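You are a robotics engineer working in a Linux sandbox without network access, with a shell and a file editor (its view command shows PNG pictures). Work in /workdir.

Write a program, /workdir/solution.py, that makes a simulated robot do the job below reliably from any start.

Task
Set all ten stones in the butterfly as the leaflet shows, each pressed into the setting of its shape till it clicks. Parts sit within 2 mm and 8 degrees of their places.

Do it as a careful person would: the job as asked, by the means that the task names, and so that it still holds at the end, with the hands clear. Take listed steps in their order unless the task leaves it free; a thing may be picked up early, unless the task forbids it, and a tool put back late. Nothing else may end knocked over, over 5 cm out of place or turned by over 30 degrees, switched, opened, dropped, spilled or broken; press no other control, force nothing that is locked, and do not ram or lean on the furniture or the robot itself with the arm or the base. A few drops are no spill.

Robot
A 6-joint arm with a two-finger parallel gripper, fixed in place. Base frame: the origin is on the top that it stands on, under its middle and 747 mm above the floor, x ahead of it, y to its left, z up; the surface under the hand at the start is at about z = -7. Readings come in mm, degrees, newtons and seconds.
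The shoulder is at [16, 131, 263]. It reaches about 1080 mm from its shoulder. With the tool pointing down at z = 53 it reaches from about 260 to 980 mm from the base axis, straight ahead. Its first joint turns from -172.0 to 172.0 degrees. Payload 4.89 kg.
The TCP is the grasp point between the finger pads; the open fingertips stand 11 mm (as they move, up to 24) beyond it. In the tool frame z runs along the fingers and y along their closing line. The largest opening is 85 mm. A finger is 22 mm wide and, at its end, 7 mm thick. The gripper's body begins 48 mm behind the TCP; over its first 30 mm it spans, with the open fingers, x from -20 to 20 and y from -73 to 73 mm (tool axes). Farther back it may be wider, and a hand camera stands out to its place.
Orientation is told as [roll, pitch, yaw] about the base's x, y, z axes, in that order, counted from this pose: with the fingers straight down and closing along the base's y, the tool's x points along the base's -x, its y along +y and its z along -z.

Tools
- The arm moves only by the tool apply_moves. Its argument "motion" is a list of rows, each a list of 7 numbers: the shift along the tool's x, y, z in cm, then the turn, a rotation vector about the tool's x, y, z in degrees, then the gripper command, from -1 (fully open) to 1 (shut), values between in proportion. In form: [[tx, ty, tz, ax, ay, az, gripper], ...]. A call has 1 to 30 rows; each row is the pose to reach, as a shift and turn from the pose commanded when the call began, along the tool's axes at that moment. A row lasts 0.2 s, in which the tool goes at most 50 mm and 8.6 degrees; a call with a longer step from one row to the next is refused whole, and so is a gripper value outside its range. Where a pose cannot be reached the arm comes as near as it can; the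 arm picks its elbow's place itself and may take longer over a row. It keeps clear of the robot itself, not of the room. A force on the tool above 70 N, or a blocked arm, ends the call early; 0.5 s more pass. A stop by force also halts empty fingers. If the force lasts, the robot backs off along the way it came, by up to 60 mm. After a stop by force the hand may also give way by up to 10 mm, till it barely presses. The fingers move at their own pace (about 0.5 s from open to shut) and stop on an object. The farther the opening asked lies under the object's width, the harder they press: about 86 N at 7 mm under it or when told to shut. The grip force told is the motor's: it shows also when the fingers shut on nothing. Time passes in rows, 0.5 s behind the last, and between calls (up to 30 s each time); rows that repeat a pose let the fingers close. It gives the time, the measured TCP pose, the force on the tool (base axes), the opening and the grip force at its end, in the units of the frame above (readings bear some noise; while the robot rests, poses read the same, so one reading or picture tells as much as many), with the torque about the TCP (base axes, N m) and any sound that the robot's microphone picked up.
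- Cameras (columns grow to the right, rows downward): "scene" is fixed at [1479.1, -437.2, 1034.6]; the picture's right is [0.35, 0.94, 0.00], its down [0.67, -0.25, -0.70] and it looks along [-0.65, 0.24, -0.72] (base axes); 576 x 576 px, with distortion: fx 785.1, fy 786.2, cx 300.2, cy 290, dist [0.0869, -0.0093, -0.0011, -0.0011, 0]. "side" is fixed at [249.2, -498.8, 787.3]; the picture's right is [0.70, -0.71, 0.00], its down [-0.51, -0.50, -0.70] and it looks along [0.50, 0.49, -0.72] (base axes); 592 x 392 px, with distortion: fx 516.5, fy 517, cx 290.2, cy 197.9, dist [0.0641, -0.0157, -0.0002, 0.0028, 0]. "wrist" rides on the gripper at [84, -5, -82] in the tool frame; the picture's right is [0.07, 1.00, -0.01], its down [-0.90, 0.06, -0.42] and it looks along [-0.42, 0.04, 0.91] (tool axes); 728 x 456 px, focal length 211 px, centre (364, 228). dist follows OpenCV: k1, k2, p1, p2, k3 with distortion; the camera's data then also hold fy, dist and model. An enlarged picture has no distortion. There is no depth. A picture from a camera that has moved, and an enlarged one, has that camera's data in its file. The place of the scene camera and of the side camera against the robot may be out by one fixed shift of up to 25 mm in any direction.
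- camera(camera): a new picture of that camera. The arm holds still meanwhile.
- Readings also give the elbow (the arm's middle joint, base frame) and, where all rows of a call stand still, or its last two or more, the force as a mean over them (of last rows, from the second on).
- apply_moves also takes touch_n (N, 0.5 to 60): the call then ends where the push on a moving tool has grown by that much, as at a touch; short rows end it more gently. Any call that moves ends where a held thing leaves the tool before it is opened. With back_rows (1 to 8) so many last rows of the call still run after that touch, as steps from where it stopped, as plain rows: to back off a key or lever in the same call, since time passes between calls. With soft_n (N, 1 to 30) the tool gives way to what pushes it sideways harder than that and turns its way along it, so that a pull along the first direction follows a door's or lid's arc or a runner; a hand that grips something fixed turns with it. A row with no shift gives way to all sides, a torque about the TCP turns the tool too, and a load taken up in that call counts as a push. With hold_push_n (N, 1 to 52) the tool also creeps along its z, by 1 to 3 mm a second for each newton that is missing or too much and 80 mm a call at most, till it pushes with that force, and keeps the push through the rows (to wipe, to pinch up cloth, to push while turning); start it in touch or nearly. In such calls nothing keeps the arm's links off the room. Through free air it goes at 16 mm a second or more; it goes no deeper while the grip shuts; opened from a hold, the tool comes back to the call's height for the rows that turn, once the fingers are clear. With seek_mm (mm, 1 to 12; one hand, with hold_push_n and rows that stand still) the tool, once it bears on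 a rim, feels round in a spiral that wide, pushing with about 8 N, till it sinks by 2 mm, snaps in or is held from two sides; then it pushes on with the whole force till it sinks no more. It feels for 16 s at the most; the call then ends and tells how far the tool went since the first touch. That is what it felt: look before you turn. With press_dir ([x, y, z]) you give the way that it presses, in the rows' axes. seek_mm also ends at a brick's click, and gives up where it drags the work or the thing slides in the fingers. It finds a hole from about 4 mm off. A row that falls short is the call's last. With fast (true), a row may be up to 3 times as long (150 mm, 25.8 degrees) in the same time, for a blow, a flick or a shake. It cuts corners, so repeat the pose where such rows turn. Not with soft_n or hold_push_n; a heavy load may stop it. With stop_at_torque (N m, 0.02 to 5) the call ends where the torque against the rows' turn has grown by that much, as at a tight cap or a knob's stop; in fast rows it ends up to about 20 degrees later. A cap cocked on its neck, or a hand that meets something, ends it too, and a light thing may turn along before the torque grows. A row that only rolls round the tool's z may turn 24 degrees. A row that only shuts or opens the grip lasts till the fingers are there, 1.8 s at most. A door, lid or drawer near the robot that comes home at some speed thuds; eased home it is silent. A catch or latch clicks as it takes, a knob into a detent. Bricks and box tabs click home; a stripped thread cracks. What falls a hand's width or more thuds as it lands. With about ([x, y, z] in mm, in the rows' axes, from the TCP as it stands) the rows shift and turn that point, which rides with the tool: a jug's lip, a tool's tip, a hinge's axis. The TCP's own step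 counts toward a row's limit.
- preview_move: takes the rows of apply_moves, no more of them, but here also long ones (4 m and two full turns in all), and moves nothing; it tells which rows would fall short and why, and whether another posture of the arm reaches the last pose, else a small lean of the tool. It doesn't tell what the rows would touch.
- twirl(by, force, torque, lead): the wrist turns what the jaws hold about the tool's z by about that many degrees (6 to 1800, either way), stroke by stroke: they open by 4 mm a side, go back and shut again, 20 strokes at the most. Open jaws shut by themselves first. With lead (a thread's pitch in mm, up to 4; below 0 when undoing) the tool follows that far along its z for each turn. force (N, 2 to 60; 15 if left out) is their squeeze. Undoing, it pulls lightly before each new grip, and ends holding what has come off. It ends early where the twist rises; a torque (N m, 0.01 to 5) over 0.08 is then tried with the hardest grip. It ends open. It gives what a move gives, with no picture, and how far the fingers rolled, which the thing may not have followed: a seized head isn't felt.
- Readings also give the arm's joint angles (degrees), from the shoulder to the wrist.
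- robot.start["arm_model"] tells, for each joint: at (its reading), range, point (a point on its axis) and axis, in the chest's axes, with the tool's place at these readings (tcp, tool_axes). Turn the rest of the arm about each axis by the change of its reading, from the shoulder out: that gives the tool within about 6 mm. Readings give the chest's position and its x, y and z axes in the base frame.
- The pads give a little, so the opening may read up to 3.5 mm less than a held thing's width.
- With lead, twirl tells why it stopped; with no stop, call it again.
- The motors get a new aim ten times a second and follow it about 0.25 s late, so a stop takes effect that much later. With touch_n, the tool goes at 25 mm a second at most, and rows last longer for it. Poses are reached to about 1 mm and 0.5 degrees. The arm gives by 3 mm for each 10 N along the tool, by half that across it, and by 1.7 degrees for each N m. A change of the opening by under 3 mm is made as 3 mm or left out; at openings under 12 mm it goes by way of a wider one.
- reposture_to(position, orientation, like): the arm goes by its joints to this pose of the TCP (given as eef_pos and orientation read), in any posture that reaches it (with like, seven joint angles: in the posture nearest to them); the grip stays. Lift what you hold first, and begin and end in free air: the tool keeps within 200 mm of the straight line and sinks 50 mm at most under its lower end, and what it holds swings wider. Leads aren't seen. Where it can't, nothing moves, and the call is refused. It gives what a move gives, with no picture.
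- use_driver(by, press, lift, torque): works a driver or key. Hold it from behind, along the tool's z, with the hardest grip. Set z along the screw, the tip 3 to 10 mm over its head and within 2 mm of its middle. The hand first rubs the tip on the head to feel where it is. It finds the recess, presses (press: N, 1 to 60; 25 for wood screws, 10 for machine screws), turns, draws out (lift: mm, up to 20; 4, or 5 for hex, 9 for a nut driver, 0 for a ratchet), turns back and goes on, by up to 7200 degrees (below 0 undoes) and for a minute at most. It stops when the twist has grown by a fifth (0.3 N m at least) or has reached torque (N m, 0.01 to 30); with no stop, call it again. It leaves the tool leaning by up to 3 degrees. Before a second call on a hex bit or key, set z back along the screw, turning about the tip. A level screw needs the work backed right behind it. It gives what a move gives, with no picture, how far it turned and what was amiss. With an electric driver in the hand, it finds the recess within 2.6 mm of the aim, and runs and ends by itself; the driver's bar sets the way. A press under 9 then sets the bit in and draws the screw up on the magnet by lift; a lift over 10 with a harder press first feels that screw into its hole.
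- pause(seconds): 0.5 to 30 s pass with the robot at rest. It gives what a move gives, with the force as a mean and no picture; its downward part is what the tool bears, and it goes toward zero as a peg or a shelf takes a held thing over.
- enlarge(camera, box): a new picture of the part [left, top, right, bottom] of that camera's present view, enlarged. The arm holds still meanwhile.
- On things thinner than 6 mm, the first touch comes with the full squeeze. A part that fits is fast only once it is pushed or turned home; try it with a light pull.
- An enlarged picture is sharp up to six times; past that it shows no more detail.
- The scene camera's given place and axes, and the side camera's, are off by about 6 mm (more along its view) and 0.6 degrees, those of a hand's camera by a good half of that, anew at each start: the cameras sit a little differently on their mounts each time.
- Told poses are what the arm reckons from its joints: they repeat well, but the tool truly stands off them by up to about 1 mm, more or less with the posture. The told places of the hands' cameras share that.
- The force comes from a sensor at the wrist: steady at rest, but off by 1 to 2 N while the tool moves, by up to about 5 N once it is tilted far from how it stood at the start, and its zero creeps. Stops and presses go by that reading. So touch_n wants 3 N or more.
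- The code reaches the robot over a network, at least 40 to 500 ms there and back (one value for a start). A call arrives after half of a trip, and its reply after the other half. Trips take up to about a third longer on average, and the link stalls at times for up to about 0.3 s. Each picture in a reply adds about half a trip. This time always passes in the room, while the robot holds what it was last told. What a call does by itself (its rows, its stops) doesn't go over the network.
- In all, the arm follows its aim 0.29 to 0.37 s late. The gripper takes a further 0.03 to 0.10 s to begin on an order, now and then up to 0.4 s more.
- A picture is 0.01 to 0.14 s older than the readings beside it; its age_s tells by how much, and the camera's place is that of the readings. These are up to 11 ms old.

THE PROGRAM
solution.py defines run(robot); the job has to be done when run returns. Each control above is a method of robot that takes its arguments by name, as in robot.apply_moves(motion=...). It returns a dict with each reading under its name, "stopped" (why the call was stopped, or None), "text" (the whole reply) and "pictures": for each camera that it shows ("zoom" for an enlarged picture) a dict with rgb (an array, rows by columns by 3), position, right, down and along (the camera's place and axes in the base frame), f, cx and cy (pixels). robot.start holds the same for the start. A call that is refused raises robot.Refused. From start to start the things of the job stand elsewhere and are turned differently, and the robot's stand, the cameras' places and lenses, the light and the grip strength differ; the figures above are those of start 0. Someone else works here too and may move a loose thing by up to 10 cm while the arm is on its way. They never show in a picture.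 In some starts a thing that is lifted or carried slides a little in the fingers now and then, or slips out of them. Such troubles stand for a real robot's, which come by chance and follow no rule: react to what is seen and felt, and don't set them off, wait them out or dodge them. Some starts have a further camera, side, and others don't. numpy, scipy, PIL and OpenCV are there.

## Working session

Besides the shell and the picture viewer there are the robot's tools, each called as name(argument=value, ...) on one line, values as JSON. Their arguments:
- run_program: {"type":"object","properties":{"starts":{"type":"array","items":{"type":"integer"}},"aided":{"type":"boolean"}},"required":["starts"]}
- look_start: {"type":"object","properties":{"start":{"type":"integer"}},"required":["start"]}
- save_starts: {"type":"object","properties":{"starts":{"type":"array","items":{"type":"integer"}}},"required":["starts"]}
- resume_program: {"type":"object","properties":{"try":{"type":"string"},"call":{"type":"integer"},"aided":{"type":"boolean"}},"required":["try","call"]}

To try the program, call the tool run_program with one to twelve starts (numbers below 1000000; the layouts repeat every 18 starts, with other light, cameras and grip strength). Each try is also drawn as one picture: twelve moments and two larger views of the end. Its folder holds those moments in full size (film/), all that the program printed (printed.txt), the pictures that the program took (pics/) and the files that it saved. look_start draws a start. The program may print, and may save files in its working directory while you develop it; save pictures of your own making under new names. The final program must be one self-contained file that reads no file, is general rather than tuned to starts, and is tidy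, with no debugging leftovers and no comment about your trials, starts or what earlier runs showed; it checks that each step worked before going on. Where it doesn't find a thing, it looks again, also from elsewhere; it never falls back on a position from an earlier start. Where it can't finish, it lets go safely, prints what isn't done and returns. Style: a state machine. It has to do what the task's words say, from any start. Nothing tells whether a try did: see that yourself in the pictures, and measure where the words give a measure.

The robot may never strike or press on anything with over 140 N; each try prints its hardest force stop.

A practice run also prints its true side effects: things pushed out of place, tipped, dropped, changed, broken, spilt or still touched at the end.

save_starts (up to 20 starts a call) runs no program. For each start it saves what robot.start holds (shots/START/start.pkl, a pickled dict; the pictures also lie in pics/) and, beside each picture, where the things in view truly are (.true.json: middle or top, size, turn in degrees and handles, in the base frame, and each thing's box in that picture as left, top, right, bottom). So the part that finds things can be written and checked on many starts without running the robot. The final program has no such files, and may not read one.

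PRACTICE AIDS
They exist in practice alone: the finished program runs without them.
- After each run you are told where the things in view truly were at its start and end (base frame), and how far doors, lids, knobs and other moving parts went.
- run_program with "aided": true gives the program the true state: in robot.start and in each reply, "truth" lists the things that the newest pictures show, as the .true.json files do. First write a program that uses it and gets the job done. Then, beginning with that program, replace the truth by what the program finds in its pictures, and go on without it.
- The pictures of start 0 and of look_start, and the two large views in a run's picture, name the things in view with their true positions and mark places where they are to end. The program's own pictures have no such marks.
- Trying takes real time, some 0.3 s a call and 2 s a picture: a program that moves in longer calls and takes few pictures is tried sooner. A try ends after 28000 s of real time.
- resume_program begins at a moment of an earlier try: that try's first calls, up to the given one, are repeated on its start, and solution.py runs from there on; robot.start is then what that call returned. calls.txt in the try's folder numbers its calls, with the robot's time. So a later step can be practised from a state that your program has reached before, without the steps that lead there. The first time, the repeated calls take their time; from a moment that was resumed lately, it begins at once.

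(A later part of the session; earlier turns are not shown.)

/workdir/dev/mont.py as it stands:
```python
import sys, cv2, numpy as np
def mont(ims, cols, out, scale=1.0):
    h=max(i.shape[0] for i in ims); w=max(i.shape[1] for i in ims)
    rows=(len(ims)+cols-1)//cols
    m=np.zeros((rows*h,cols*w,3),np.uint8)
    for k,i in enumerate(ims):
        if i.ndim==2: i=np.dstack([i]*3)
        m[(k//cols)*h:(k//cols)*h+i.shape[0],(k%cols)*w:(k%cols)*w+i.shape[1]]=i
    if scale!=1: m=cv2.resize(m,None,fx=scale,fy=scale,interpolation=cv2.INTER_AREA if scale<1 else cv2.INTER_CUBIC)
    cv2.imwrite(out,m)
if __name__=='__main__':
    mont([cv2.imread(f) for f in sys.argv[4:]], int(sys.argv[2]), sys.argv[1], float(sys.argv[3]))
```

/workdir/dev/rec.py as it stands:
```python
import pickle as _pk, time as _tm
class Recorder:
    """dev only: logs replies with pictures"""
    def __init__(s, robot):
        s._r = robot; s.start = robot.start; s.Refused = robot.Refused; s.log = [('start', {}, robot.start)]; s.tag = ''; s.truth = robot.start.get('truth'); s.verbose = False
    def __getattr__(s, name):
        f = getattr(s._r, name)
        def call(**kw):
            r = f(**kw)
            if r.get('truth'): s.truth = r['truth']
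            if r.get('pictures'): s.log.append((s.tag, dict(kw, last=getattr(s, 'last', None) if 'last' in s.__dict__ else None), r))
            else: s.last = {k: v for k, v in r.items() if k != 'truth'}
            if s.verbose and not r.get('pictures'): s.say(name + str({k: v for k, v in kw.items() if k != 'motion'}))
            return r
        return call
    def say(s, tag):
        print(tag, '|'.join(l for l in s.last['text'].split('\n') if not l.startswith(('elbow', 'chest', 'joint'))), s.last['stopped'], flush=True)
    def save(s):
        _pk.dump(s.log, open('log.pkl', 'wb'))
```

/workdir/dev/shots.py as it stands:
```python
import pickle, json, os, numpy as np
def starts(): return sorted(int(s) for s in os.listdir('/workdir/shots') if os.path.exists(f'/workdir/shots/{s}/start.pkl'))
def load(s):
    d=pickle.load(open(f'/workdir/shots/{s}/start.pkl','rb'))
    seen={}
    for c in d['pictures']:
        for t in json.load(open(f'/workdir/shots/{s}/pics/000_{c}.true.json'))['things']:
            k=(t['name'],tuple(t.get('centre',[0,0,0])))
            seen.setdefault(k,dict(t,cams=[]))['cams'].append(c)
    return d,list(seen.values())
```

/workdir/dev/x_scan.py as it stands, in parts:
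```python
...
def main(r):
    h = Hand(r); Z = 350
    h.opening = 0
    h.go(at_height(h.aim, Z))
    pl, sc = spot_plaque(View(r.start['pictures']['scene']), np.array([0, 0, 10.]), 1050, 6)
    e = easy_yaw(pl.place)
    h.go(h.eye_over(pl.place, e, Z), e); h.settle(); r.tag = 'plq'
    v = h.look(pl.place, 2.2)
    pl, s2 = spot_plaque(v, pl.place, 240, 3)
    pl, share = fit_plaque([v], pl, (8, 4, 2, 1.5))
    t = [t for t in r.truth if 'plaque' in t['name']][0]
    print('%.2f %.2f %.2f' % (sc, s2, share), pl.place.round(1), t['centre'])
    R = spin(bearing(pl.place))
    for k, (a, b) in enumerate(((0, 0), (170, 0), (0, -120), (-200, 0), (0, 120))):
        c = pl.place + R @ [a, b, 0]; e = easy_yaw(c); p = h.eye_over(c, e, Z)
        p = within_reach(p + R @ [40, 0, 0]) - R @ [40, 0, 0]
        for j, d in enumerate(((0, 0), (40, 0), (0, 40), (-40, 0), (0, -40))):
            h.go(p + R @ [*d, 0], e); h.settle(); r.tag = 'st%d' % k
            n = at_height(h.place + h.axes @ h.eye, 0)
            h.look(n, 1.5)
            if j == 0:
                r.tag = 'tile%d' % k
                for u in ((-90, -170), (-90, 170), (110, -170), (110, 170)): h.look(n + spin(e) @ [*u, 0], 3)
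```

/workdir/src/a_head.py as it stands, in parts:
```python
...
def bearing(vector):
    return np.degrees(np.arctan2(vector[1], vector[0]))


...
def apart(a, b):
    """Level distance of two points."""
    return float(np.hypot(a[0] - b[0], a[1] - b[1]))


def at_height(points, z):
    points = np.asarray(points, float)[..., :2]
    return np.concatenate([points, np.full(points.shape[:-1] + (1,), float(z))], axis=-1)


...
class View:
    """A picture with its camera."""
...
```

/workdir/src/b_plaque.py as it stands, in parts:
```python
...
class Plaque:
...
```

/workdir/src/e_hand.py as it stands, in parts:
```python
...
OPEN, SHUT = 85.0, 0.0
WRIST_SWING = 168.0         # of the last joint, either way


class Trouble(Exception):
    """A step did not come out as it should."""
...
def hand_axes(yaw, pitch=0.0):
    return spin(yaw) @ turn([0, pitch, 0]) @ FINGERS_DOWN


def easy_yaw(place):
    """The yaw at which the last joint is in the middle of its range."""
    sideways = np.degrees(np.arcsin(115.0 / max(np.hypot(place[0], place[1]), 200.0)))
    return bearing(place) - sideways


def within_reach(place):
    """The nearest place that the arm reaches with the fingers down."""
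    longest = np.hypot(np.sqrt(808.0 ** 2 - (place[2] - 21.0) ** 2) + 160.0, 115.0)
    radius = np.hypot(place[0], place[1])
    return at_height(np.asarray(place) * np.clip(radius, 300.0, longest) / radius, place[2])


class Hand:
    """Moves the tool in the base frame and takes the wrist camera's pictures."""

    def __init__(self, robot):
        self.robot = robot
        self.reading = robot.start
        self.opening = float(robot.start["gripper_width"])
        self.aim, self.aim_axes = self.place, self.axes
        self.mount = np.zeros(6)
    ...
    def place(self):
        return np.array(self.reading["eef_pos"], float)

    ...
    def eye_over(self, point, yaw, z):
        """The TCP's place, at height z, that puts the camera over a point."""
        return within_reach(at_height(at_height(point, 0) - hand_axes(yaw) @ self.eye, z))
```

```bash
cd /workdir && python3 - <<'EOF'
s=open('src/e_hand.py').read()
i=s.index('def easy_yaw'); j=s.index('class Hand')
s=s[:i]+'''def easy_yaw(place):
    """The yaw at which the last joint is in the middle of its range."""
    sideways = np.degrees(np.arcsin(WRIST_OFFSET / max(apart(place, PIVOT), 200.0)))
    return bearing(place - PIVOT) - sideways


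def within_reach(place, spare=5.0):
    """The nearest place that the arm reaches with the fingers down."""
    longest = np.hypot(np.sqrt(817.0 ** 2 - (place[2] - 21.0) ** 2) + 100.0, WRIST_OFFSET)
    radius = apart(place, PIVOT)
    allowed = np.clip(radius, 250.0 + spare, longest - spare)
    return at_height(PIVOT + (place - PIVOT) * allowed / radius, place[2])


'''+s[j:]
s=s.replace('''WRIST_SWING = 168.0         # of the last joint, either way
''','''WRIST_SWING = 168.0                 # of the last joint, either way
PIVOT = np.array([60.0, 0.0, 0.0])  # the first joint's axis
WRIST_OFFSET = 133.0                # of the tool from the arm's plane
''').replace("hand_axes(yaw) @ self.eye, z))","hand_axes(yaw) @ self.eye, z), 15.0)")
open('src/e_hand.py','w').write(s)
s=open('dev/x_scan.py').read()
s=s.replace("p = within_reach(p + R @ [40, 0, 0]) - R @ [40, 0, 0]","p = within_reach(p, 50)")
open('dev/x_scan.py','w').write(s)
EOF
cat src/a_head.py src/b_plaque.py src/c_stone.py src/e_hand.py dev/rec.py dev/x_scan.py > solution.py
cd dev; python3 -c "
from shots import *
for s in range(18):
    d,T=load(s); r=[np.hypot(t['centre'][0]-60,t['centre'][1]) for t in T if 'stone' in t['name']]; p=[t for t in T if 'plaque' in t['name']][0]['centre']
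    a=np.arctan2(p[1],p[0]-60); R=np.array([[np.cos(a),-np.sin(a)],[np.sin(a),np.cos(a)]])
    q=np.array([(np.array(t['centre'][:2])-p[:2])@R for t in T if 'stone' in t['name']])
    print(s,round(min(r)),round(max(r)),q.min(0).round(),q.max(0).round())
"
```

```text
0 381 902 [-286. -184.] [222. 152.]
1 329 780 [-262. -234.] [176. 172.]
2 413 875 [-232. -247.] [240.  19.]
3 419 911 [-238. -149.] [259. -16.]
4 356 865 [-285. -244.] [208. 222.]
5 407 906 [-244. -204.] [257. 188.]
6 355 884 [-288. -179.] [263. 156.]
7 299 817 [-311. -232.] [202. 101.]
8 384 836 [-233. -204.] [229.  25.]
9 325 881 [-300. -214.] [292.  47.]
10 299 845 [-297. -297.] [278. -14.]
11 457 869 [-217. -169.] [200. 122.]
12 372 815 [-215. -175.] [245. 127.]
13 374 862 [-292. -117.] [202. 190.]
14 349 822 [-246. -197.] [236. 130.]
15 289 874 [-270. -217.] [338. 101.]
16 343 881 [-155. -142.] [379. 196.]
17 371 898 [-231. -179.] [286.  50.]
```

run_program(starts=[18,20,21,22,23,24,25,26,27], aided=true)

```text
start 18: the program ran to its end; ended at 87 s after 99 calls; force stops 0; side effects: none; picture: runs/016_start18/film.png
truly, at the start (base frame, mm): butterfly plaque middle [727.0, -19.0, 3.0], turned -177.0 degrees; long stone middle [801.0, 130.0, 0.0], turned -180.0 degrees; hexagon stone middle [515.0, -77.0, 0.0], turned 95.0 degrees; oval stone middle [944.0, -178.0, 0.0], turned -170.0 degrees; oval stone middle [564.0, -4.0, 0.0], turned -10.0 degrees; drop stone middle [811.0, -174.0, 0.0], turned 134.0 degrees; drop stone middle [500.0, 110.0, 0.0], turned 4.0 degrees; round stone middle [441.0, -11.0, 0.0], turned -83.0 degrees; round stone middle [706.0, -203.0, 0.0], turned 107.0 degrees; square stone middle [896.0, -18.0, 0.0], turned 149.0 degrees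; square stone middle [903.0, -158.0, 0.0], turned -48.0 degrees; lab beaker middle [333.0, -116.0, 41.0], turned 89.0 degrees; toadstool figure middle [359.0, 76.0, 29.0], turned 2.0 degrees; candle cup middle [296.0, 4.0, 17.0], turned 2.0 degrees; clover figure middle [294.0, 74.0, 30.0], turned 2.0 degrees; fish figure middle [356.0, 146.0, 26.0], turned 2.0 degrees
truly, at the end (base frame, mm): butterfly plaque middle [727.0, -19.0, 3.0], turned -177.0 degrees; long stone middle [801.0, 130.0, 0.0], turned -180.0 degrees; hexagon stone middle [515.0, -77.0, 0.0], turned 95.0 degrees; oval stone middle [944.0, -178.0, 0.0], turned -170.0 degrees; oval stone middle [564.0, -4.0, 0.0], turned -10.0 degrees; drop stone middle [811.0, -174.0, 0.0], turned 134.0 degrees; drop stone middle [500.0, 110.0, 0.0], turned 4.0 degrees; round stone middle [441.0, -11.0, 0.0], turned -83.0 degrees; round stone middle [706.0, -203.0, 0.0], turned 107.0 degrees; square stone middle [896.0, -18.0, 0.0], turned 149.0 degrees; square stone middle [903.0, -158.0, 0.0], turned -48.0 degrees; leaflet middle [615.0, 265.0, 119.0], turned 2.0 degrees
0.77 0.80 1.00 [731.8 -22.1  11.2] [727.0, -19.0, 3.0]

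start 20: the program ran to its end; ended at 69 s after 99 calls; force stops 0; side effects: none; picture: runs/016_start20/film.png
truly, at the start (base frame, mm): butterfly plaque middle [658.0, 191.0, 7.0], turned 28.0 degrees; long stone middle [473.0, 7.0, 4.0], turned -30.0 degrees; hexagon stone middle [920.0, 160.0, 4.0], turned 142.0 degrees; oval stone middle [831.0, 266.0, 4.0], turned -37.0 degrees; oval stone middle [584.0, 35.0, 4.0], turned -117.0 degrees; drop stone middle [841.0, 206.0, 4.0], turned -80.0 degrees; drop stone middle [882.0, 3.0, 4.0], turned -59.0 degrees; round stone middle [619.0, -16.0, 4.0], turned -127.0 degrees; round stone middle [545.0, 15.0, 4.0], turned 174.0 degrees; square stone middle [694.0, 30.0, 4.0], turned -18.0 degrees; square stone middle [811.0, -11.0, 4.0], turned -156.0 degrees; candle cup middle [412.0, 181.0, 19.0], turned 50.0 degrees; toadstool figure middle [402.0, 266.0, 30.0], turned 50.0 degrees; clover figure middle [364.0, 221.0, 31.0], turned 50.0 degrees; candle cup middle [375.0, 136.0, 19.0], turned 50.0 degrees; heart figure middle [327.0, 176.0, 30.0], turned 50.0 degrees
truly, at the end (base frame, mm): butterfly plaque middle [658.0, 191.0, 7.0], turned 28.0 degrees; long stone middle [473.0, 7.0, 4.0], turned -30.0 degrees; hexagon stone middle [920.0, 160.0, 4.0], turned 142.0 degrees; oval stone middle [831.0, 266.0, 4.0], turned -37.0 degrees; oval stone middle [584.0, 35.0, 4.0], turned -117.0 degrees; drop stone middle [841.0, 206.0, 4.0], turned -80.0 degrees; drop stone middle [882.0, 3.0, 4.0], turned -59.0 degrees; round stone middle [619.0, -16.0, 4.0], turned -127.0 degrees; round stone middle [545.0, 15.0, 4.0], turned 174.0 degrees; square stone middle [694.0, 30.0, 4.0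], turned -18.0 degrees; square stone middle [811.0, -11.0, 4.0], turned -156.0 degrees; leaflet middle [753.0, 443.0, 139.0], turned 8.0 degrees; toadstool figure middle [402.0, 266.0, 30.0], turned 50.0 degrees
0.75 0.76 1.00 [660.4 192.   -3.2] [658.0, 191.0, 7.0]

start 21: the program ran to its end; ended at 70 s after 99 calls; force stops 0; side effects: none; picture: runs/016_start21/film.png
truly, at the start (base frame, mm): butterfly plaque middle [-17.0, 646.0, 1.0], turned -1.0 degrees; long stone middle [148.0, 457.0, -2.0], turned 36.0 degrees; hexagon stone middle [73.0, 779.0, -2.0], turned -124.0 degrees; oval stone middle [14.0, 766.0, -2.0], turned 46.0 degrees; oval stone middle [83.0, 418.0, -2.0], turned 170.0 degrees; drop stone middle [8.0, 910.0, -2.0], turned -54.0 degrees; drop stone middle [28.0, 435.0, -2.0], turned -154.0 degrees; round stone middle [82.0, 864.0, -2.0], turned 15.0 degrees; round stone middle [15.0, 516.0, -2.0], turned -137.0 degrees; square stone middle [122.0, 741.0, -2.0], turned 22.0 degrees; square stone middle [-18.0, 873.0, -2.0], turned 86.0 degrees; candle middle [-196.0, 350.0, 36.0], turned 86.0 degrees; fish figure middle [-133.0, 372.0, 22.0], turned 86.0 degrees; candle middle [-201.0, 281.0, 36.0], turned 86.0 degrees; star figure middle [-137.0, 311.0, 27.0], turned 86.0 degrees; toadstool figure middle [-68.0, 368.0, 25.0], turned 86.0 degrees
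truly, at the end (base frame, mm): butterfly plaque middle [-17.0, 646.0, 1.0], turned -1.0 degrees; long stone middle [148.0, 457.0, -2.0], turned 36.0 degrees; hexagon stone middle [73.0, 779.0, -2.0], turned -124.0 degrees; oval stone middle [14.0, 766.0, -2.0], turned 46.0 degrees; oval stone middle [83.0, 418.0, -2.0], turned 170.0 degrees; drop stone middle [8.0, 910.0, -2.0], turned -54.0 degrees; drop stone middle [28.0, 435.0, -2.0], turned -154.0 degrees; round stone middle [82.0, 864.0, -2.0], turned 15.0 degrees; round stone middle [15.0, 516.0, -2.0], turned -137.0 degrees; square stone middle [122.0, 741.0, -2.0], turned 22.0 degrees; square stone middle [-18.0, 873.0, -2.0], turned 86.0 degrees; leaflet middle [-237.0, 779.0, 121.0], turned 87.0 degrees
0.67 0.75 1.00 [-20.7 646.2  -9.6] [-17.0, 646.0, 1.0]

start 22: the program ran to its end; ended at 76 s after 99 calls; force stops 0; side effects: none; picture: runs/016_start22/film.png
truly, at the start (base frame, mm): butterfly plaque middle [666.0, 141.0, 1.0], turned -12.0 degrees; long stone middle [414.0, -35.0, -2.0], turned 141.0 degrees; hexagon stone middle [924.0, -50.0, -2.0], turned -162.0 degrees; oval stone middle [846.0, 186.0, -2.0], turned -147.0 degrees; oval stone middle [732.0, -79.0, -2.0], turned -88.0 degrees; drop stone middle [678.0, -66.0, -2.0], turned -150.0 degrees; drop stone middle [616.0, 7.0, -2.0], turned -30.0 degrees; round stone middle [420.0, 312.0, -2.0], turned -168.0 degrees; round stone middle [491.0, 215.0, -2.0], turned -10.0 degrees; square stone middle [522.0, -5.0, -2.0], turned 45.0 degrees; square stone middle [875.0, 87.0, -2.0], turned 5.0 degrees; candle middle [295.0, 250.0, 38.0], turned -1.0 degrees; pen pot middle [297.0, 375.0, 39.0], turned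 -139.0 degrees; candle middle [222.0, 251.0, 38.0], turned -1.0 degrees; fish figure middle [321.0, 185.0, 23.0], turned -1.0 degrees; star figure middle [257.0, 186.0, 29.0], turned -1.0 degrees
truly, at the end (base frame, mm): butterfly plaque middle [666.0, 141.0, 1.0], turned -12.0 degrees; long stone middle [414.0, -35.0, -2.0], turned 141.0 degrees; hexagon stone middle [924.0, -50.0, -2.0], turned -162.0 degrees; oval stone middle [846.0, 186.0, -2.0], turned -147.0 degrees; oval stone middle [732.0, -79.0, -2.0], turned -88.0 degrees; drop stone middle [678.0, -66.0, -2.0], turned -150.0 degrees; drop stone middle [616.0, 7.0, -2.0], turned -30.0 degrees; round stone middle [420.0, 312.0, -2.0], turned -168.0 degrees; round stone middle [491.0, 215.0, -2.0], turned -10.0 degrees; square stone middle [522.0, -5.0, -2.0], turned 45.0 degrees; square stone middle [875.0, 87.0, -2.0], turned 5.0 degrees; leaflet middle [701.0, 387.0, 128.0], turned -10.0 degrees
0.71 0.61 1.00 [666.9 144.7  47.5] [666.0, 141.0, 1.0]

start 23: the program ran to its end; ended at 72 s after 99 calls; force stops 0; side effects: none; picture: runs/016_start23/film.png
truly, at the start (base frame, mm): butterfly plaque middle [689.0, -28.0, 9.0], turned 167.0 degrees; long stone middle [608.0, -208.0, 5.0], turned -163.0 degrees; hexagon stone middle [474.0, -76.0, 5.0], turned 8.0 degrees; oval stone middle [845.0, -239.0, 5.0], turned 143.0 degrees; oval stone middle [576.0, 80.0, 5.0], turned 88.0 degrees; drop stone middle [513.0, -88.0, 5.0], turned -24.0 degrees; drop stone middle [718.0, -219.0, 5.0], turned 28.0 degrees; round stone middle [537.0, -121.0, 5.0], turned -100.0 degrees; round stone middle [451.0, 113.0, 5.0], turned -75.0 degrees; square stone middle [478.0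, -141.0, 5.0], turned -52.0 degrees; square stone middle [954.0, 148.0, 5.0], turned 132.0 degrees; toadstool figure middle [404.0, 72.0, 31.0], turned 17.0 degrees; candle cup middle [367.0, -4.0, 20.0], turned 17.0 degrees; clover figure middle [349.0, 55.0, 31.0], turned 17.0 degrees; fish figure middle [386.0, 131.0, 28.0], turned 17.0 degrees; star figure middle [331.0, 115.0, 33.0], turned 17.0 degrees
truly, at the end (base frame, mm): butterfly plaque middle [689.0, -28.0, 9.0], turned 167.0 degrees; long stone middle [608.0, -208.0, 5.0], turned -163.0 degrees; hexagon stone middle [474.0, -76.0, 5.0], turned 8.0 degrees; oval stone middle [845.0, -239.0, 5.0], turned 143.0 degrees; oval stone middle [576.0, 80.0, 5.0], turned 88.0 degrees; drop stone middle [513.0, -88.0, 5.0], turned -24.0 degrees; drop stone middle [718.0, -219.0, 5.0], turned 28.0 degrees; round stone middle [537.0, -121.0, 5.0], turned -100.0 degrees; round stone middle [451.0, 113.0, 5.0], turned -75.0 degrees; square stone middle [478.0, -141.0, 5.0], turned -52.0 degrees; square stone middle [954.0, 148.0, 5.0], turned 132.0 degrees; leaflet middle [660.0, 259.0, 127.0], turned 4.0 degrees; lab beaker middle [940.0, -80.0, 46.0], turned 47.0 degrees
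0.77 0.81 1.00 [689.3 -28.4   8.3] [689.0, -28.0, 9.0]

start 24: the program ran to its end; ended at 72 s after 99 calls; force stops 0; side effects: none; picture: runs/016_start24/film.png
truly, at the start (base frame, mm): butterfly plaque middle [670.0, 75.0, 8.0], turned 14.0 degrees; long stone middle [457.0, 206.0, 4.0], turned -54.0 degrees; hexagon stone middle [563.0, -62.0, 4.0], turned -99.0 degrees; oval stone middle [452.0, 136.0, 4.0], turned 11.0 degrees; oval stone middle [429.0, -11.0, 4.0], turned 72.0 degrees; drop stone middle [845.0, -84.0, 4.0], turned -12.0 degrees; drop stone middle [857.0, -6.0, 4.0], turned -161.0 degrees; round stone middle [864.0, 145.0, 4.0], turned -52.0 degrees; round stone middle [878.0, 50.0, 4.0], turned 130.0 degrees; square stone middle [944.0, -2.0, 4.0], turned 23.0 degrees; square stone middle [401.0, -97.0, 4.0], turned -124.0 degrees; toadstool figure middle [364.0, 105.0, 31.0], turned 7.0 degrees; fish figure middle [355.0, 171.0, 28.0], turned 7.0 degrees; clover figure middle [301.0, 97.0, 32.0], turned 7.0 degrees; candle cup middle [310.0, 31.0, 19.0], turned 7.0 degrees; star figure middle [293.0, 163.0, 34.0], turned 7.0 degrees
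truly, at the end (base frame, mm): butterfly plaque middle [670.0, 75.0, 8.0], turned 14.0 degrees; long stone middle [457.0, 206.0, 4.0], turned -54.0 degrees; hexagon stone middle [563.0, -62.0, 4.0], turned -99.0 degrees; oval stone middle [452.0, 136.0, 4.0], turned 11.0 degrees; oval stone middle [429.0, -11.0, 4.0], turned 72.0 degrees; drop stone middle [845.0, -84.0, 4.0], turned -12.0 degrees; drop stone middle [857.0, -6.0, 4.0], turned -161.0 degrees; round stone middle [864.0, 145.0, 4.0], turned -52.0 degrees; round stone middle [878.0, 50.0, 4.0], turned 130.0 degrees; square stone middle [944.0, -2.0, 4.0], turned 23.0 degrees; square stone middle [401.0, -97.0, 4.0], turned -124.0 degrees; leaflet middle [639.0, 383.0, 136.0], turned -1.0 degrees
0.66 0.61 1.00 [671.9  76.2  43.9] [670.0, 75.0, 8.0]

start 25: the program ran to its end; ended at 125 s after 99 calls; force stops 0; side effects: none; picture: runs/016_start25/film.png
truly, at the start (base frame, mm): butterfly plaque middle [650.0, 143.0, 3.0], turned 174.0 degrees; long stone middle [543.0, -3.0, 0.0], turned 123.0 degrees; hexagon stone middle [687.0, 0.0, 0.0], turned 120.0 degrees; oval stone middle [470.0, 55.0, 0.0], turned -98.0 degrees; oval stone middle [810.0, 88.0, 0.0], turned 82.0 degrees; drop stone middle [358.0, 22.0, 0.0], turned 17.0 degrees; drop stone middle [581.0, -75.0, 0.0], turned -10.0 degrees; round stone middle [873.0, 77.0, 0.0], turned 60.0 degrees; round stone middle [344.0, 172.0, 0.0], turned -173.0 degrees; square stone middle [798.0, -60.0, 0.0], turned 37.0 degrees; square stone middle [448.0, -21.0, 0.0], turned 21.0 degrees; leaflet middle [557.0, 387.0, 117.0], turned -5.0 degrees; lab beaker middle [257.0, 384.0, 40.0], turned 18.0 degrees;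 candle middle [254.0, 271.0, 37.0], turned -4.0 degrees; fish figure middle [276.0, 209.0, 23.0], turned -4.0 degrees; candle middle [187.0, 275.0, 37.0], turned -4.0 degrees
truly, at the end (base frame, mm): butterfly plaque middle [650.0, 143.0, 3.0], turned 174.0 degrees; long stone middle [543.0, -3.0, 0.0], turned 123.0 degrees; hexagon stone middle [687.0, 0.0, 0.0], turned 120.0 degrees; oval stone middle [470.0, 55.0, 0.0], turned -98.0 degrees; oval stone middle [810.0, 88.0, 0.0], turned 82.0 degrees; drop stone middle [358.0, 22.0, 0.0], turned 17.0 degrees; drop stone middle [581.0, -75.0, 0.0], turned -10.0 degrees; round stone middle [873.0, 77.0, 0.0], turned 60.0 degrees; round stone middle [344.0, 172.0, 0.0], turned -173.0 degrees; square stone middle [798.0, -60.0, 0.0], turned 37.0 degrees; square stone middle [448.0, -21.0, 0.0], turned 21.0 degrees; leaflet middle [557.0, 387.0, 117.0], turned -5.0 degrees
0.71 0.61 1.00 [647.8 143.3  46.7] [650.0, 143.0, 3.0]

start 26: the program ran to its end; ended at 95 s after 99 calls; force stops 0; side effects: none; picture: runs/016_start26/film.png
truly, at the start (base frame, mm): butterfly plaque middle [650.0, 94.0, 4.0], turned 8.0 degrees; long stone middle [610.0, -119.0, 1.0], turned -11.0 degrees; hexagon stone middle [868.0, 30.0, 1.0], turned 20.0 degrees; oval stone middle [439.0, -61.0, 1.0], turned 32.0 degrees; oval stone middle [859.0, -42.0, 1.0], turned 100.0 degrees; drop stone middle [634.0, -72.0, 1.0], turned -58.0 degrees; drop stone middle [480.0, 92.0, 1.0], turned -140.0 degrees; round stone middle [783.0, -49.0, 1.0], turned -112.0 degrees; round stone middle [896.0, 3.0, 1.0], turned 160.0 degrees; square stone middle [806.0, 43.0, 1.0], turned -2.0 degrees; square stone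 middle [575.0, -60.0, 1.0], turned 84.0 degrees; resin bottle middle [300.0, -176.0, 44.0], turned -12.0 degrees; toadstool figure middle [306.0, 98.0, 28.0], turned 3.0 degrees; candle cup middle [248.0, 30.0, 16.0], turned 3.0 degrees; fish figure middle [302.0, 163.0, 25.0], turned 3.0 degrees; clover figure middle [245.0, 95.0, 29.0], turned 3.0 degrees
truly, at the end (base frame, mm): butterfly plaque middle [650.0, 94.0, 4.0], turned 8.0 degrees; long stone middle [610.0, -119.0, 1.0], turned -11.0 degrees; hexagon stone middle [868.0, 30.0, 1.0], turned 20.0 degrees; oval stone middle [439.0, -61.0, 1.0], turned 32.0 degrees; oval stone middle [859.0, -42.0, 1.0], turned 100.0 degrees; drop stone middle [634.0, -72.0, 1.0], turned -58.0 degrees; drop stone middle [480.0, 92.0, 1.0], turned -140.0 degrees; round stone middle [783.0, -49.0, 1.0], turned -112.0 degrees; round stone middle [896.0, 3.0, 1.0], turned 160.0 degrees; square stone middle [806.0, 43.0, 1.0], turned -2.0 degrees; square stone middle [575.0, -60.0, 1.0], turned 84.0 degrees; leaflet middle [717.0, 329.0, 120.0], turned 0.0 degrees
0.71 0.75 1.00 [649.7  93.8  28.7] [650.0, 94.0, 4.0]

start 27: the program ran to its end; ended at 91 s after 99 calls; force stops 0; side effects: none; picture: runs/016_start27/film.png
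truly, at the start (base frame, mm): butterfly plaque middle [632.0, 137.0, 11.0], turned 10.0 degrees; long stone middle [887.0, 70.0, 7.0], turned 65.0 degrees; hexagon stone middle [816.0, -39.0, 7.0], turned -81.0 degrees; oval stone middle [699.0, -57.0, 7.0], turned -172.0 degrees; oval stone middle [904.0, 251.0, 7.0], turned -125.0 degrees; drop stone middle [457.0, -79.0, 7.0], turned 127.0 degrees; drop stone middle [637.0, -27.0, 7.0], turned 40.0 degrees; round stone middle [383.0, -112.0, 7.0], turned 157.0 degrees; round stone middle [789.0, -7.0, 7.0], turned -99.0 degrees; square stone middle [494.0, 89.0, 7.0], turned 18.0 degrees; square stone middle [380.0, 56.0, 7.0], turned 61.0 degrees; resin bottle middle [391.0, 188.0, 50.0], turned -16.0 degrees; toadstool figure middle [293.0, 161.0, 35.0], turned 2.0 degrees; candle cup middle [232.0, 91.0, 23.0], turned 2.0 degrees
truly, at the end (base frame, mm): butterfly plaque middle [632.0, 137.0, 11.0], turned 10.0 degrees; long stone middle [887.0, 70.0, 7.0], turned 65.0 degrees; hexagon stone middle [816.0, -39.0, 7.0], turned -81.0 degrees; oval stone middle [699.0, -57.0, 7.0], turned -172.0 degrees; oval stone middle [904.0, 251.0, 7.0], turned -125.0 degrees; drop stone middle [457.0, -79.0, 7.0], turned 127.0 degrees; drop stone middle [637.0, -27.0, 7.0], turned 40.0 degrees; round stone middle [383.0, -112.0, 7.0], turned 157.0 degrees; round stone middle [789.0, -7.0, 7.0], turned -99.0 degrees; square stone middle [494.0, 89.0, 7.0], turned 18.0 degrees; square stone middle [380.0, 56.0, 7.0], turned 61.0 degrees; leaflet middle [693.0, 404.0, 127.0], turned 8.0 degrees; resin bottle middle [391.0, 188.0, 50.0], turned -16.0 degrees
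0.73 0.63 1.00 [638.  139.9  46. ] [632.0, 137.0, 11.0]
```

run_program(starts=[28,29,30,31,32,33,34,35], aided=true)

```text
start 28: the program ran to its end; ended at 74 s after 99 calls; force stops 0; side effects: none; picture: runs/017_start28/film.png
truly, at the start (base frame, mm): butterfly plaque middle [606.0, 108.0, 8.0], turned -20.0 degrees; long stone middle [808.0, -96.0, 4.0], turned -28.0 degrees; hexagon stone middle [798.0, -25.0, 4.0], turned 76.0 degrees; oval stone middle [343.0, -95.0, 4.0], turned -40.0 degrees; oval stone middle [818.0, -153.0, 4.0], turned -8.0 degrees; drop stone middle [705.0, -51.0, 4.0], turned -44.0 degrees; drop stone middle [454.0, -183.0, 4.0], turned 149.0 degrees; round stone middle [513.0, -118.0, 4.0], turned 173.0 degrees; round stone middle [410.0, -42.0, 4.0], turned 2.0 degrees; square stone middle [372.0, 47.0, 4.0], turned -166.0 degrees; square stone middle [905.0, 29.0, 4.0], turned -93.0 degrees; leaflet middle [687.0, 340.0, 122.0], turned -9.0 degrees; resin bottle middle [385.0, 236.0, 47.0], turned 74.0 degrees; toadstool figure middle [301.0, 56.0, 30.0], turned 1.0 degrees; fish figure middle [299.0, 120.0, 27.0], turned 1.0 degrees; candle middle [272.0, 180.0, 41.0], turned 1.0 degrees
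truly, at the end (base frame, mm): butterfly plaque middle [606.0, 108.0, 8.0], turned -20.0 degrees; long stone middle [808.0, -96.0, 4.0], turned -28.0 degrees; hexagon stone middle [798.0, -25.0, 4.0], turned 76.0 degrees; oval stone middle [343.0, -95.0, 4.0], turned -40.0 degrees; oval stone middle [818.0, -153.0, 4.0], turned -8.0 degrees; drop stone middle [705.0, -51.0, 4.0], turned -44.0 degrees; drop stone middle [454.0, -183.0, 4.0], turned 149.0 degrees; round stone middle [513.0, -118.0, 4.0], turned 173.0 degrees; round stone middle [410.0, -42.0, 4.0], turned 2.0 degrees; square stone middle [372.0, 47.0, 4.0], turned -166.0 degrees; square stone middle [905.0, 29.0, 4.0], turned -93.0 degrees; leaflet middle [687.0, 340.0, 122.0], turned -9.0 degrees; resin bottle middle [385.0, 236.0, 47.0], turned 74.0 degrees
0.73 0.56 1.00 [606.6 107.7  47.5] [606.0, 108.0, 8.0]

start 29: the program ran to its end; ended at 102 s after 99 calls; force stops 0; side effects: none; picture: runs/017_start29/film.png
truly, at the start (base frame, mm): butterfly plaque middle [714.0, -6.0, 7.0], turned -3.0 degrees; long stone middle [898.0, -29.0, 4.0], turned -94.0 degrees; hexagon stone middle [748.0, -139.0, 4.0], turned -83.0 degrees; oval stone middle [548.0, -99.0, 4.0], turned -114.0 degrees; oval stone middle [816.0, -149.0, 4.0], turned 8.0 degrees; drop stone middle [693.0, -175.0, 4.0], turned -48.0 degrees; drop stone middle [781.0, 115.0, 4.0], turned 176.0 degrees; round stone middle [913.0, -168.0, 4.0], turned -82.0 degrees; round stone middle [895.0, 24.0, 4.0], turned -78.0 degrees; square stone middle [663.0, -135.0, 4.0], turned -4.0 degrees; square stone middle [496.0, -136.0, 4.0], turned 16.0 degrees; resin bottle middle [382.0, -82.0, 47.0],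 turned 152.0 degrees; lab beaker middle [447.0, 31.0, 44.0], turned -5.0 degrees; candle cup middle [279.0, 21.0, 20.0], turned -14.0 degrees; toadstool figure middle [356.0, 70.0, 32.0], turned -14.0 degrees; clover figure middle [295.0, 85.0, 32.0], turned -14.0 degrees
truly, at the end (base frame, mm): butterfly plaque middle [714.0, -6.0, 7.0], turned -3.0 degrees; long stone middle [898.0, -29.0, 4.0], turned -94.0 degrees; hexagon stone middle [748.0, -139.0, 4.0], turned -83.0 degrees; oval stone middle [548.0, -99.0, 4.0], turned -114.0 degrees; oval stone middle [816.0, -149.0, 4.0], turned 8.0 degrees; drop stone middle [693.0, -175.0, 4.0], turned -48.0 degrees; drop stone middle [781.0, 115.0, 4.0], turned 176.0 degrees; round stone middle [913.0, -168.0, 4.0], turned -82.0 degrees; round stone middle [895.0, 24.0, 4.0], turned -78.0 degrees; square stone middle [663.0, -135.0, 4.0], turned -4.0 degrees; square stone middle [496.0, -136.0, 4.0], turned 16.0 degrees; leaflet middle [711.0, 271.0, 123.0], turned 4.0 degrees
0.73 0.79 1.00 [710.  -10.2 -10.3] [714.0, -6.0, 7.0]

start 30: the program ran to its end; ended at 89 s after 99 calls; force stops 0; side effects: none; picture: runs/017_start30/film.png
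truly, at the start (base frame, mm): butterfly plaque middle [619.0, 82.0, 8.0], turned 16.0 degrees; long stone middle [810.0, 187.0, 5.0], turned 1.0 degrees; hexagon stone middle [747.0, -19.0, 5.0], turned 103.0 degrees; oval stone middle [451.0, 164.0, 5.0], turned -172.0 degrees; oval stone middle [459.0, -7.0, 5.0], turned 85.0 degrees; drop stone middle [476.0, -109.0, 5.0], turned 2.0 degrees; drop stone middle [816.0, 31.0, 5.0], turned -78.0 degrees; round stone middle [565.0, -103.0, 5.0], turned -86.0 degrees; round stone middle [388.0, 176.0, 5.0], turned 22.0 degrees; square stone middle [423.0, 111.0, 5.0], turned 122.0 degrees; square stone middle [874.0, 30.0, 5.0], turned 126.0 degrees; fish figure middle [326.0, 143.0, 29.0], turned 6.0 degrees; toadstool figure middle [332.0, 80.0, 31.0], turned 6.0 degrees; candle middle [294.0, 199.0, 43.0], turned 6.0 degrees; star figure middle [267.0, 137.0, 34.0], turned 6.0 degrees; clover figure middle [273.0, 74.0, 32.0], turned 6.0 degrees
truly, at the end (base frame, mm): butterfly plaque middle [619.0, 82.0, 8.0], turned 16.0 degrees; long stone middle [810.0, 187.0, 5.0], turned 1.0 degrees; hexagon stone middle [747.0, -19.0, 5.0], turned 103.0 degrees; oval stone middle [451.0, 164.0, 5.0], turned -172.0 degrees; oval stone middle [459.0, -7.0, 5.0], turned 85.0 degrees; drop stone middle [476.0, -109.0, 5.0], turned 2.0 degrees; drop stone middle [816.0, 31.0, 5.0], turned -78.0 degrees; round stone middle [565.0, -103.0, 5.0], turned -86.0 degrees; round stone middle [388.0, 176.0, 5.0], turned 22.0 degrees; square stone middle [423.0, 111.0, 5.0], turned 122.0 degrees; square stone middle [874.0, 30.0, 5.0], turned 126.0 degrees; leaflet middle [600.0, 385.0, 134.0], turned 0.0 degrees
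0.78 0.81 1.00 [620.8  77.4   1.7] [619.0, 82.0, 8.0]

start 31: the program ran to its end; ended at 87 s after 99 calls; force stops 0; side effects: none; picture: runs/017_start31/film.png
truly, at the start (base frame, mm): butterfly plaque middle [698.0, -17.0, 3.0], turned 61.0 degrees; long stone middle [645.0, 144.0, 0.0], turned -135.0 degrees; hexagon stone middle [521.0, -129.0, 0.0], turned 81.0 degrees; oval stone middle [855.0, -58.0, 0.0], turned -82.0 degrees; oval stone middle [549.0, -27.0, 0.0], turned -97.0 degrees; drop stone middle [498.0, 84.0, 0.0], turned 74.0 degrees; drop stone middle [905.0, 169.0, 0.0], turned 169.0 degrees; round stone middle [478.0, -106.0, 0.0], turned -144.0 degrees; round stone middle [896.0, -97.0, 0.0], turned -3.0 degrees; square stone middle [868.0, 24.0, 0.0], turned -144.0 degrees; square stone middle [410.0, 132.0, 0.0], turned -7.0 degrees; candle middle [312.0, 247.0, 40.0], turned 2.0 degrees; fish figure middle [341.0, 184.0, 25.0], turned 2.0 degrees; candle middle [239.0, 245.0, 40.0], turned 2.0 degrees; star figure middle [277.0, 182.0, 31.0], turned 2.0 degrees; toadstool figure middle [344.0, 115.0, 28.0], turned 2.0 degrees
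truly, at the end (base frame, mm): butterfly plaque middle [698.0, -17.0, 3.0], turned 61.0 degrees; long stone middle [645.0, 144.0, 0.0], turned -135.0 degrees; hexagon stone middle [521.0, -129.0, 0.0], turned 81.0 degrees; oval stone middle [855.0, -58.0, 0.0], turned -82.0 degrees; oval stone middle [549.0, -27.0, 0.0], turned -97.0 degrees; drop stone middle [498.0, 84.0, 0.0], turned 74.0 degrees; drop stone middle [905.0, 169.0, 0.0], turned 169.0 degrees; round stone middle [478.0, -106.0, 0.0], turned -144.0 degrees; round stone middle [896.0, -97.0, 0.0], turned -3.0 degrees; square stone middle [868.0, 24.0, 0.0], turned -144.0 degrees; square stone middle [410.0, 132.0, 0.0], turned -7.0 degrees; leaflet middle [671.0, 363.0, 125.0], turned -1.0 degrees
0.52 0.84 1.00 [698.1 -19.3   4.4] [698.0, -17.0, 3.0]

start 32: the program ran to its end; ended at 99 s after 99 calls; force stops 0; side effects: none; picture: runs/017_start32/film.png
truly, at the start (base frame, mm): butterfly plaque middle [630.0, 127.0, 6.0], turned 11.0 degrees; long stone middle [641.0, -64.0, 2.0], turned 136.0 degrees; hexagon stone middle [700.0, -59.0, 2.0], turned -12.0 degrees; oval stone middle [871.0, 131.0, 2.0], turned -151.0 degrees; oval stone middle [434.0, -82.0, 2.0], turned -50.0 degrees; drop stone middle [470.0, 183.0, 2.0], turned -23.0 degrees; drop stone middle [780.0, 46.0, 2.0], turned 154.0 degrees; round stone middle [371.0, 158.0, 2.0], turned -84.0 degrees; round stone middle [478.0, -86.0, 2.0], turned 87.0 degrees; square stone middle [528.0, -50.0, 2.0], turned 146.0 degrees; square stone middle [415.0, 212.0, 2.0], turned 18.0 degrees; leaflet middle [677.0, 376.0, 121.0], turned 6.0 degrees; toadstool figure middle [294.0, 160.0, 29.0], turned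 -2.0 degrees; fish figure middle [296.0, 225.0, 26.0], turned -2.0 degrees
truly, at the end (base frame, mm): butterfly plaque middle [630.0, 127.0, 6.0], turned 11.0 degrees; long stone middle [641.0, -64.0, 2.0], turned 136.0 degrees; hexagon stone middle [700.0, -59.0, 2.0], turned -12.0 degrees; oval stone middle [871.0, 131.0, 2.0], turned -151.0 degrees; oval stone middle [434.0, -82.0, 2.0], turned -50.0 degrees; drop stone middle [470.0, 183.0, 2.0], turned -23.0 degrees; drop stone middle [780.0, 46.0, 2.0], turned 154.0 degrees; round stone middle [371.0, 158.0, 2.0], turned -84.0 degrees; round stone middle [478.0, -86.0, 2.0], turned 87.0 degrees; square stone middle [528.0, -50.0, 2.0], turned 146.0 degrees; square stone middle [415.0, 212.0, 2.0], turned 18.0 degrees; leaflet middle [677.0, 376.0, 121.0], turned 6.0 degrees
0.67 0.68 1.00 [630.9 126.7  38.1] [630.0, 127.0, 6.0]

start 33: the program ran to its end; ended at 81 s after 99 calls; force stops 0; side effects: none; picture: runs/017_start33/film.png
truly, at the start (base frame, mm): butterfly plaque middle [584.0, 105.0, 2.0], turned -7.0 degrees; long stone middle [830.0, 118.0, -1.0], turned 143.0 degrees; hexagon stone middle [801.0, -19.0, -1.0], turned 178.0 degrees; oval stone middle [395.0, 170.0, -1.0], turned -4.0 degrees; oval stone middle [342.0, -63.0, -1.0], turned -80.0 degrees; drop stone middle [426.0, 106.0, -1.0], turned 180.0 degrees; drop stone middle [664.0, -100.0, -1.0], turned -26.0 degrees; round stone middle [905.0, 222.0, -1.0], turned 88.0 degrees; round stone middle [675.0, -27.0, -1.0], turned -164.0 degrees; square stone middle [551.0, -16.0, -1.0], turned 69.0 degrees; square stone middle [507.0, -104.0, -1.0], turned -74.0 degrees; candle middle [268.0,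 278.0, 36.0], turned 8.0 degrees; fish figure middle [301.0, 223.0, 22.0], turned 8.0 degrees; toadstool figure middle [310.0, 161.0, 25.0], turned 8.0 degrees; star figure middle [243.0, 215.0, 27.0], turned 8.0 degrees; candle middle [202.0, 268.0, 36.0], turned 8.0 degrees
truly, at the end (base frame, mm): butterfly plaque middle [584.0, 105.0, 2.0], turned -7.0 degrees; long stone middle [830.0, 118.0, -1.0], turned 143.0 degrees; hexagon stone middle [801.0, -19.0, -1.0], turned 178.0 degrees; oval stone middle [395.0, 170.0, -1.0], turned -4.0 degrees; oval stone middle [342.0, -63.0, -1.0], turned -80.0 degrees; drop stone middle [426.0, 106.0, -1.0], turned 180.0 degrees; drop stone middle [664.0, -100.0, -1.0], turned -26.0 degrees; round stone middle [905.0, 222.0, -1.0], turned 88.0 degrees; round stone middle [675.0, -27.0, -1.0], turned -164.0 degrees; square stone middle [551.0, -16.0, -1.0], turned 69.0 degrees; square stone middle [507.0, -104.0, -1.0], turned -74.0 degrees; leaflet middle [589.0, 394.0, 134.0], turned 5.0 degrees
0.74 0.81 0.99 [587.4 108.   10. ] [584.0, 105.0, 2.0]

start 34: the program ran to its end; ended at 99 s after 99 calls; force stops 0; side effects: none; picture: runs/017_start34/film.png
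truly, at the start (base frame, mm): butterfly plaque middle [531.0, -88.0, 8.0], turned -106.0 degrees; long stone middle [837.0, 33.0, 5.0], turned 69.0 degrees; hexagon stone middle [898.0, -51.0, 5.0], turned 52.0 degrees; oval stone middle [474.0, 86.0, 5.0], turned 162.0 degrees; oval stone middle [399.0, 49.0, 5.0], turned -86.0 degrees; drop stone middle [940.0, 35.0, 5.0], turned -105.0 degrees; drop stone middle [391.0, -206.0, 5.0], turned 34.0 degrees; round stone middle [431.0, 65.0, 5.0], turned -28.0 degrees; round stone middle [796.0, -67.0, 5.0], turned -66.0 degrees; square stone middle [746.0, -45.0, 5.0], turned -106.0 degrees; square stone middle [645.0, 77.0, 5.0], turned -34.0 degrees; fish figure middle [337.0, 126.0, 31.0], turned -6.0 degrees; toadstool figure middle [329.0, 56.0, 35.0], turned -6.0 degrees; candle middle [316.0, 196.0, 47.0], turned -6.0 degrees; star figure middle [271.0, 134.0, 37.0], turned -6.0 degrees; clover figure middle [263.0, 63.0, 35.0], turned -6.0 degrees
truly, at the end (base frame, mm): butterfly plaque middle [531.0, -88.0, 8.0], turned -106.0 degrees; long stone middle [837.0, 33.0, 5.0], turned 69.0 degrees; hexagon stone middle [898.0, -51.0, 5.0], turned 52.0 degrees; oval stone middle [474.0, 86.0, 5.0], turned 162.0 degrees; oval stone middle [399.0, 49.0, 5.0], turned -86.0 degrees; drop stone middle [940.0, 35.0, 5.0], turned -105.0 degrees; drop stone middle [391.0, -206.0, 5.0], turned 34.0 degrees; round stone middle [431.0, 65.0, 5.0], turned -28.0 degrees; round stone middle [796.0, -67.0, 5.0], turned -66.0 degrees; square stone middle [746.0, -45.0, 5.0], turned -106.0 degrees; square stone middle [645.0, 77.0, 5.0], turned -34.0 degrees; leaflet middle [718.0, 215.0, 135.0], turned -5.0 degrees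; toadstool figure middle [329.0, 56.0, 35.0], turned -6.0 degrees
0.82 0.85 1.00 [529.6 -88.4  16.6] [531.0, -88.0, 8.0]

start 35: the program ran to its end; ended at 75 s after 99 calls; force stops 0; side effects: none; picture: runs/017_start35/film.png
truly, at the start (base frame, mm): butterfly plaque middle [660.0, 35.0, 5.0], turned 6.0 degrees; long stone middle [909.0, 100.0, 1.0], turned -20.0 degrees; hexagon stone middle [811.0, 63.0, 1.0], turned -2.0 degrees; oval stone middle [437.0, -103.0, 1.0], turned -143.0 degrees; oval stone middle [632.0, -146.0, 1.0], turned -4.0 degrees; drop stone middle [862.0, 57.0, 1.0], turned 110.0 degrees; drop stone middle [889.0, -21.0, 1.0], turned 52.0 degrees; round stone middle [524.0, -151.0, 1.0], turned 59.0 degrees; round stone middle [431.0, 17.0, 1.0], turned 171.0 degrees; square stone middle [954.0, -88.0, 1.0], turned -94.0 degrees; square stone middle [707.0, -79.0, 1.0], turned -42.0 degrees; pen pot middle [329.0, -261.0, 43.0], turned 60.0 degrees; toadstool figure middle [344.0, 55.0, 30.0], turned -10.0 degrees; candle cup middle [266.0, -3.0, 18.0], turned -10.0 degrees; clover figure middle [278.0, 67.0, 31.0], turned -10.0 degrees; candle cup middle [201.0, 8.0, 18.0], turned -10.0 degrees
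truly, at the end (base frame, mm): butterfly plaque middle [660.0, 35.0, 5.0], turned 6.0 degrees; long stone middle [909.0, 100.0, 1.0], turned -20.0 degrees; hexagon stone middle [811.0, 63.0, 1.0], turned -2.0 degrees; oval stone middle [437.0, -103.0, 1.0], turned -143.0 degrees; oval stone middle [632.0, -146.0, 1.0], turned -4.0 degrees; drop stone middle [862.0, 57.0, 1.0], turned 110.0 degrees; drop stone middle [889.0, -21.0, 1.0], turned 52.0 degrees; round stone middle [524.0, -151.0, 1.0], turned 59.0 degrees; round stone middle [431.0, 17.0, 1.0], turned 171.0 degrees; square stone middle [954.0, -88.0, 1.0], turned -94.0 degrees; square stone middle [707.0, -79.0, 1.0], turned -42.0 degrees; leaflet middle [613.0, 307.0, 125.0], turned 10.0 degrees
0.71 0.72 1.00 [660.8  37.3  31.9] [660.0, 35.0, 5.0]
```

```bash
cd /workdir && cat > dev/lib.py <<'EOF'
import sys, glob, pickle, time, os
sys.path.insert(0,'/workdir/dev')
for _f in sorted(glob.glob('/workdir/src/*.py')): exec(compile(open(_f).read(),_f,'exec'))
from mont import mont
import shots
def scanlog(s):
    f=sorted(glob.glob(f'/workdir/runs/01[4-7]_start{s}/log.pkl'))[-1]
    L=pickle.load(open(f,'rb')); T={}
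    for t,k,r in L:
        for x in r.get('truth') or []: T[(x['name'],tuple(np.round(np.array(x['centre'])/5)))]=x
    V={}
    for t,k,r in L[1:]: V.setdefault(t,[]).append(View(list(r['pictures'].values())[0]))
    T=list(T.values()); p=[t for t in T if 'plaque' in t['name']][0]; S=p['size'][0]/220
    return V,T,Plaque(np.r_[p['centre'][:2],p['foot_top_z'][0]+16*S],p['yaw'],S)
def u8(im): return np.nan_to_num(im).clip(0,255).astype(np.uint8)[...,::-1].copy()
EOF
cd dev && python3 -c "
from lib import *
o=[]
for s in (23,22,27,31,33,34):
    V,T,P=scanlog(s); o.append(u8(V['st1' if s==23 else 'st0'][0].rgb))
mont(o,2,'m1.png')
"
```

```text
(no output)
```

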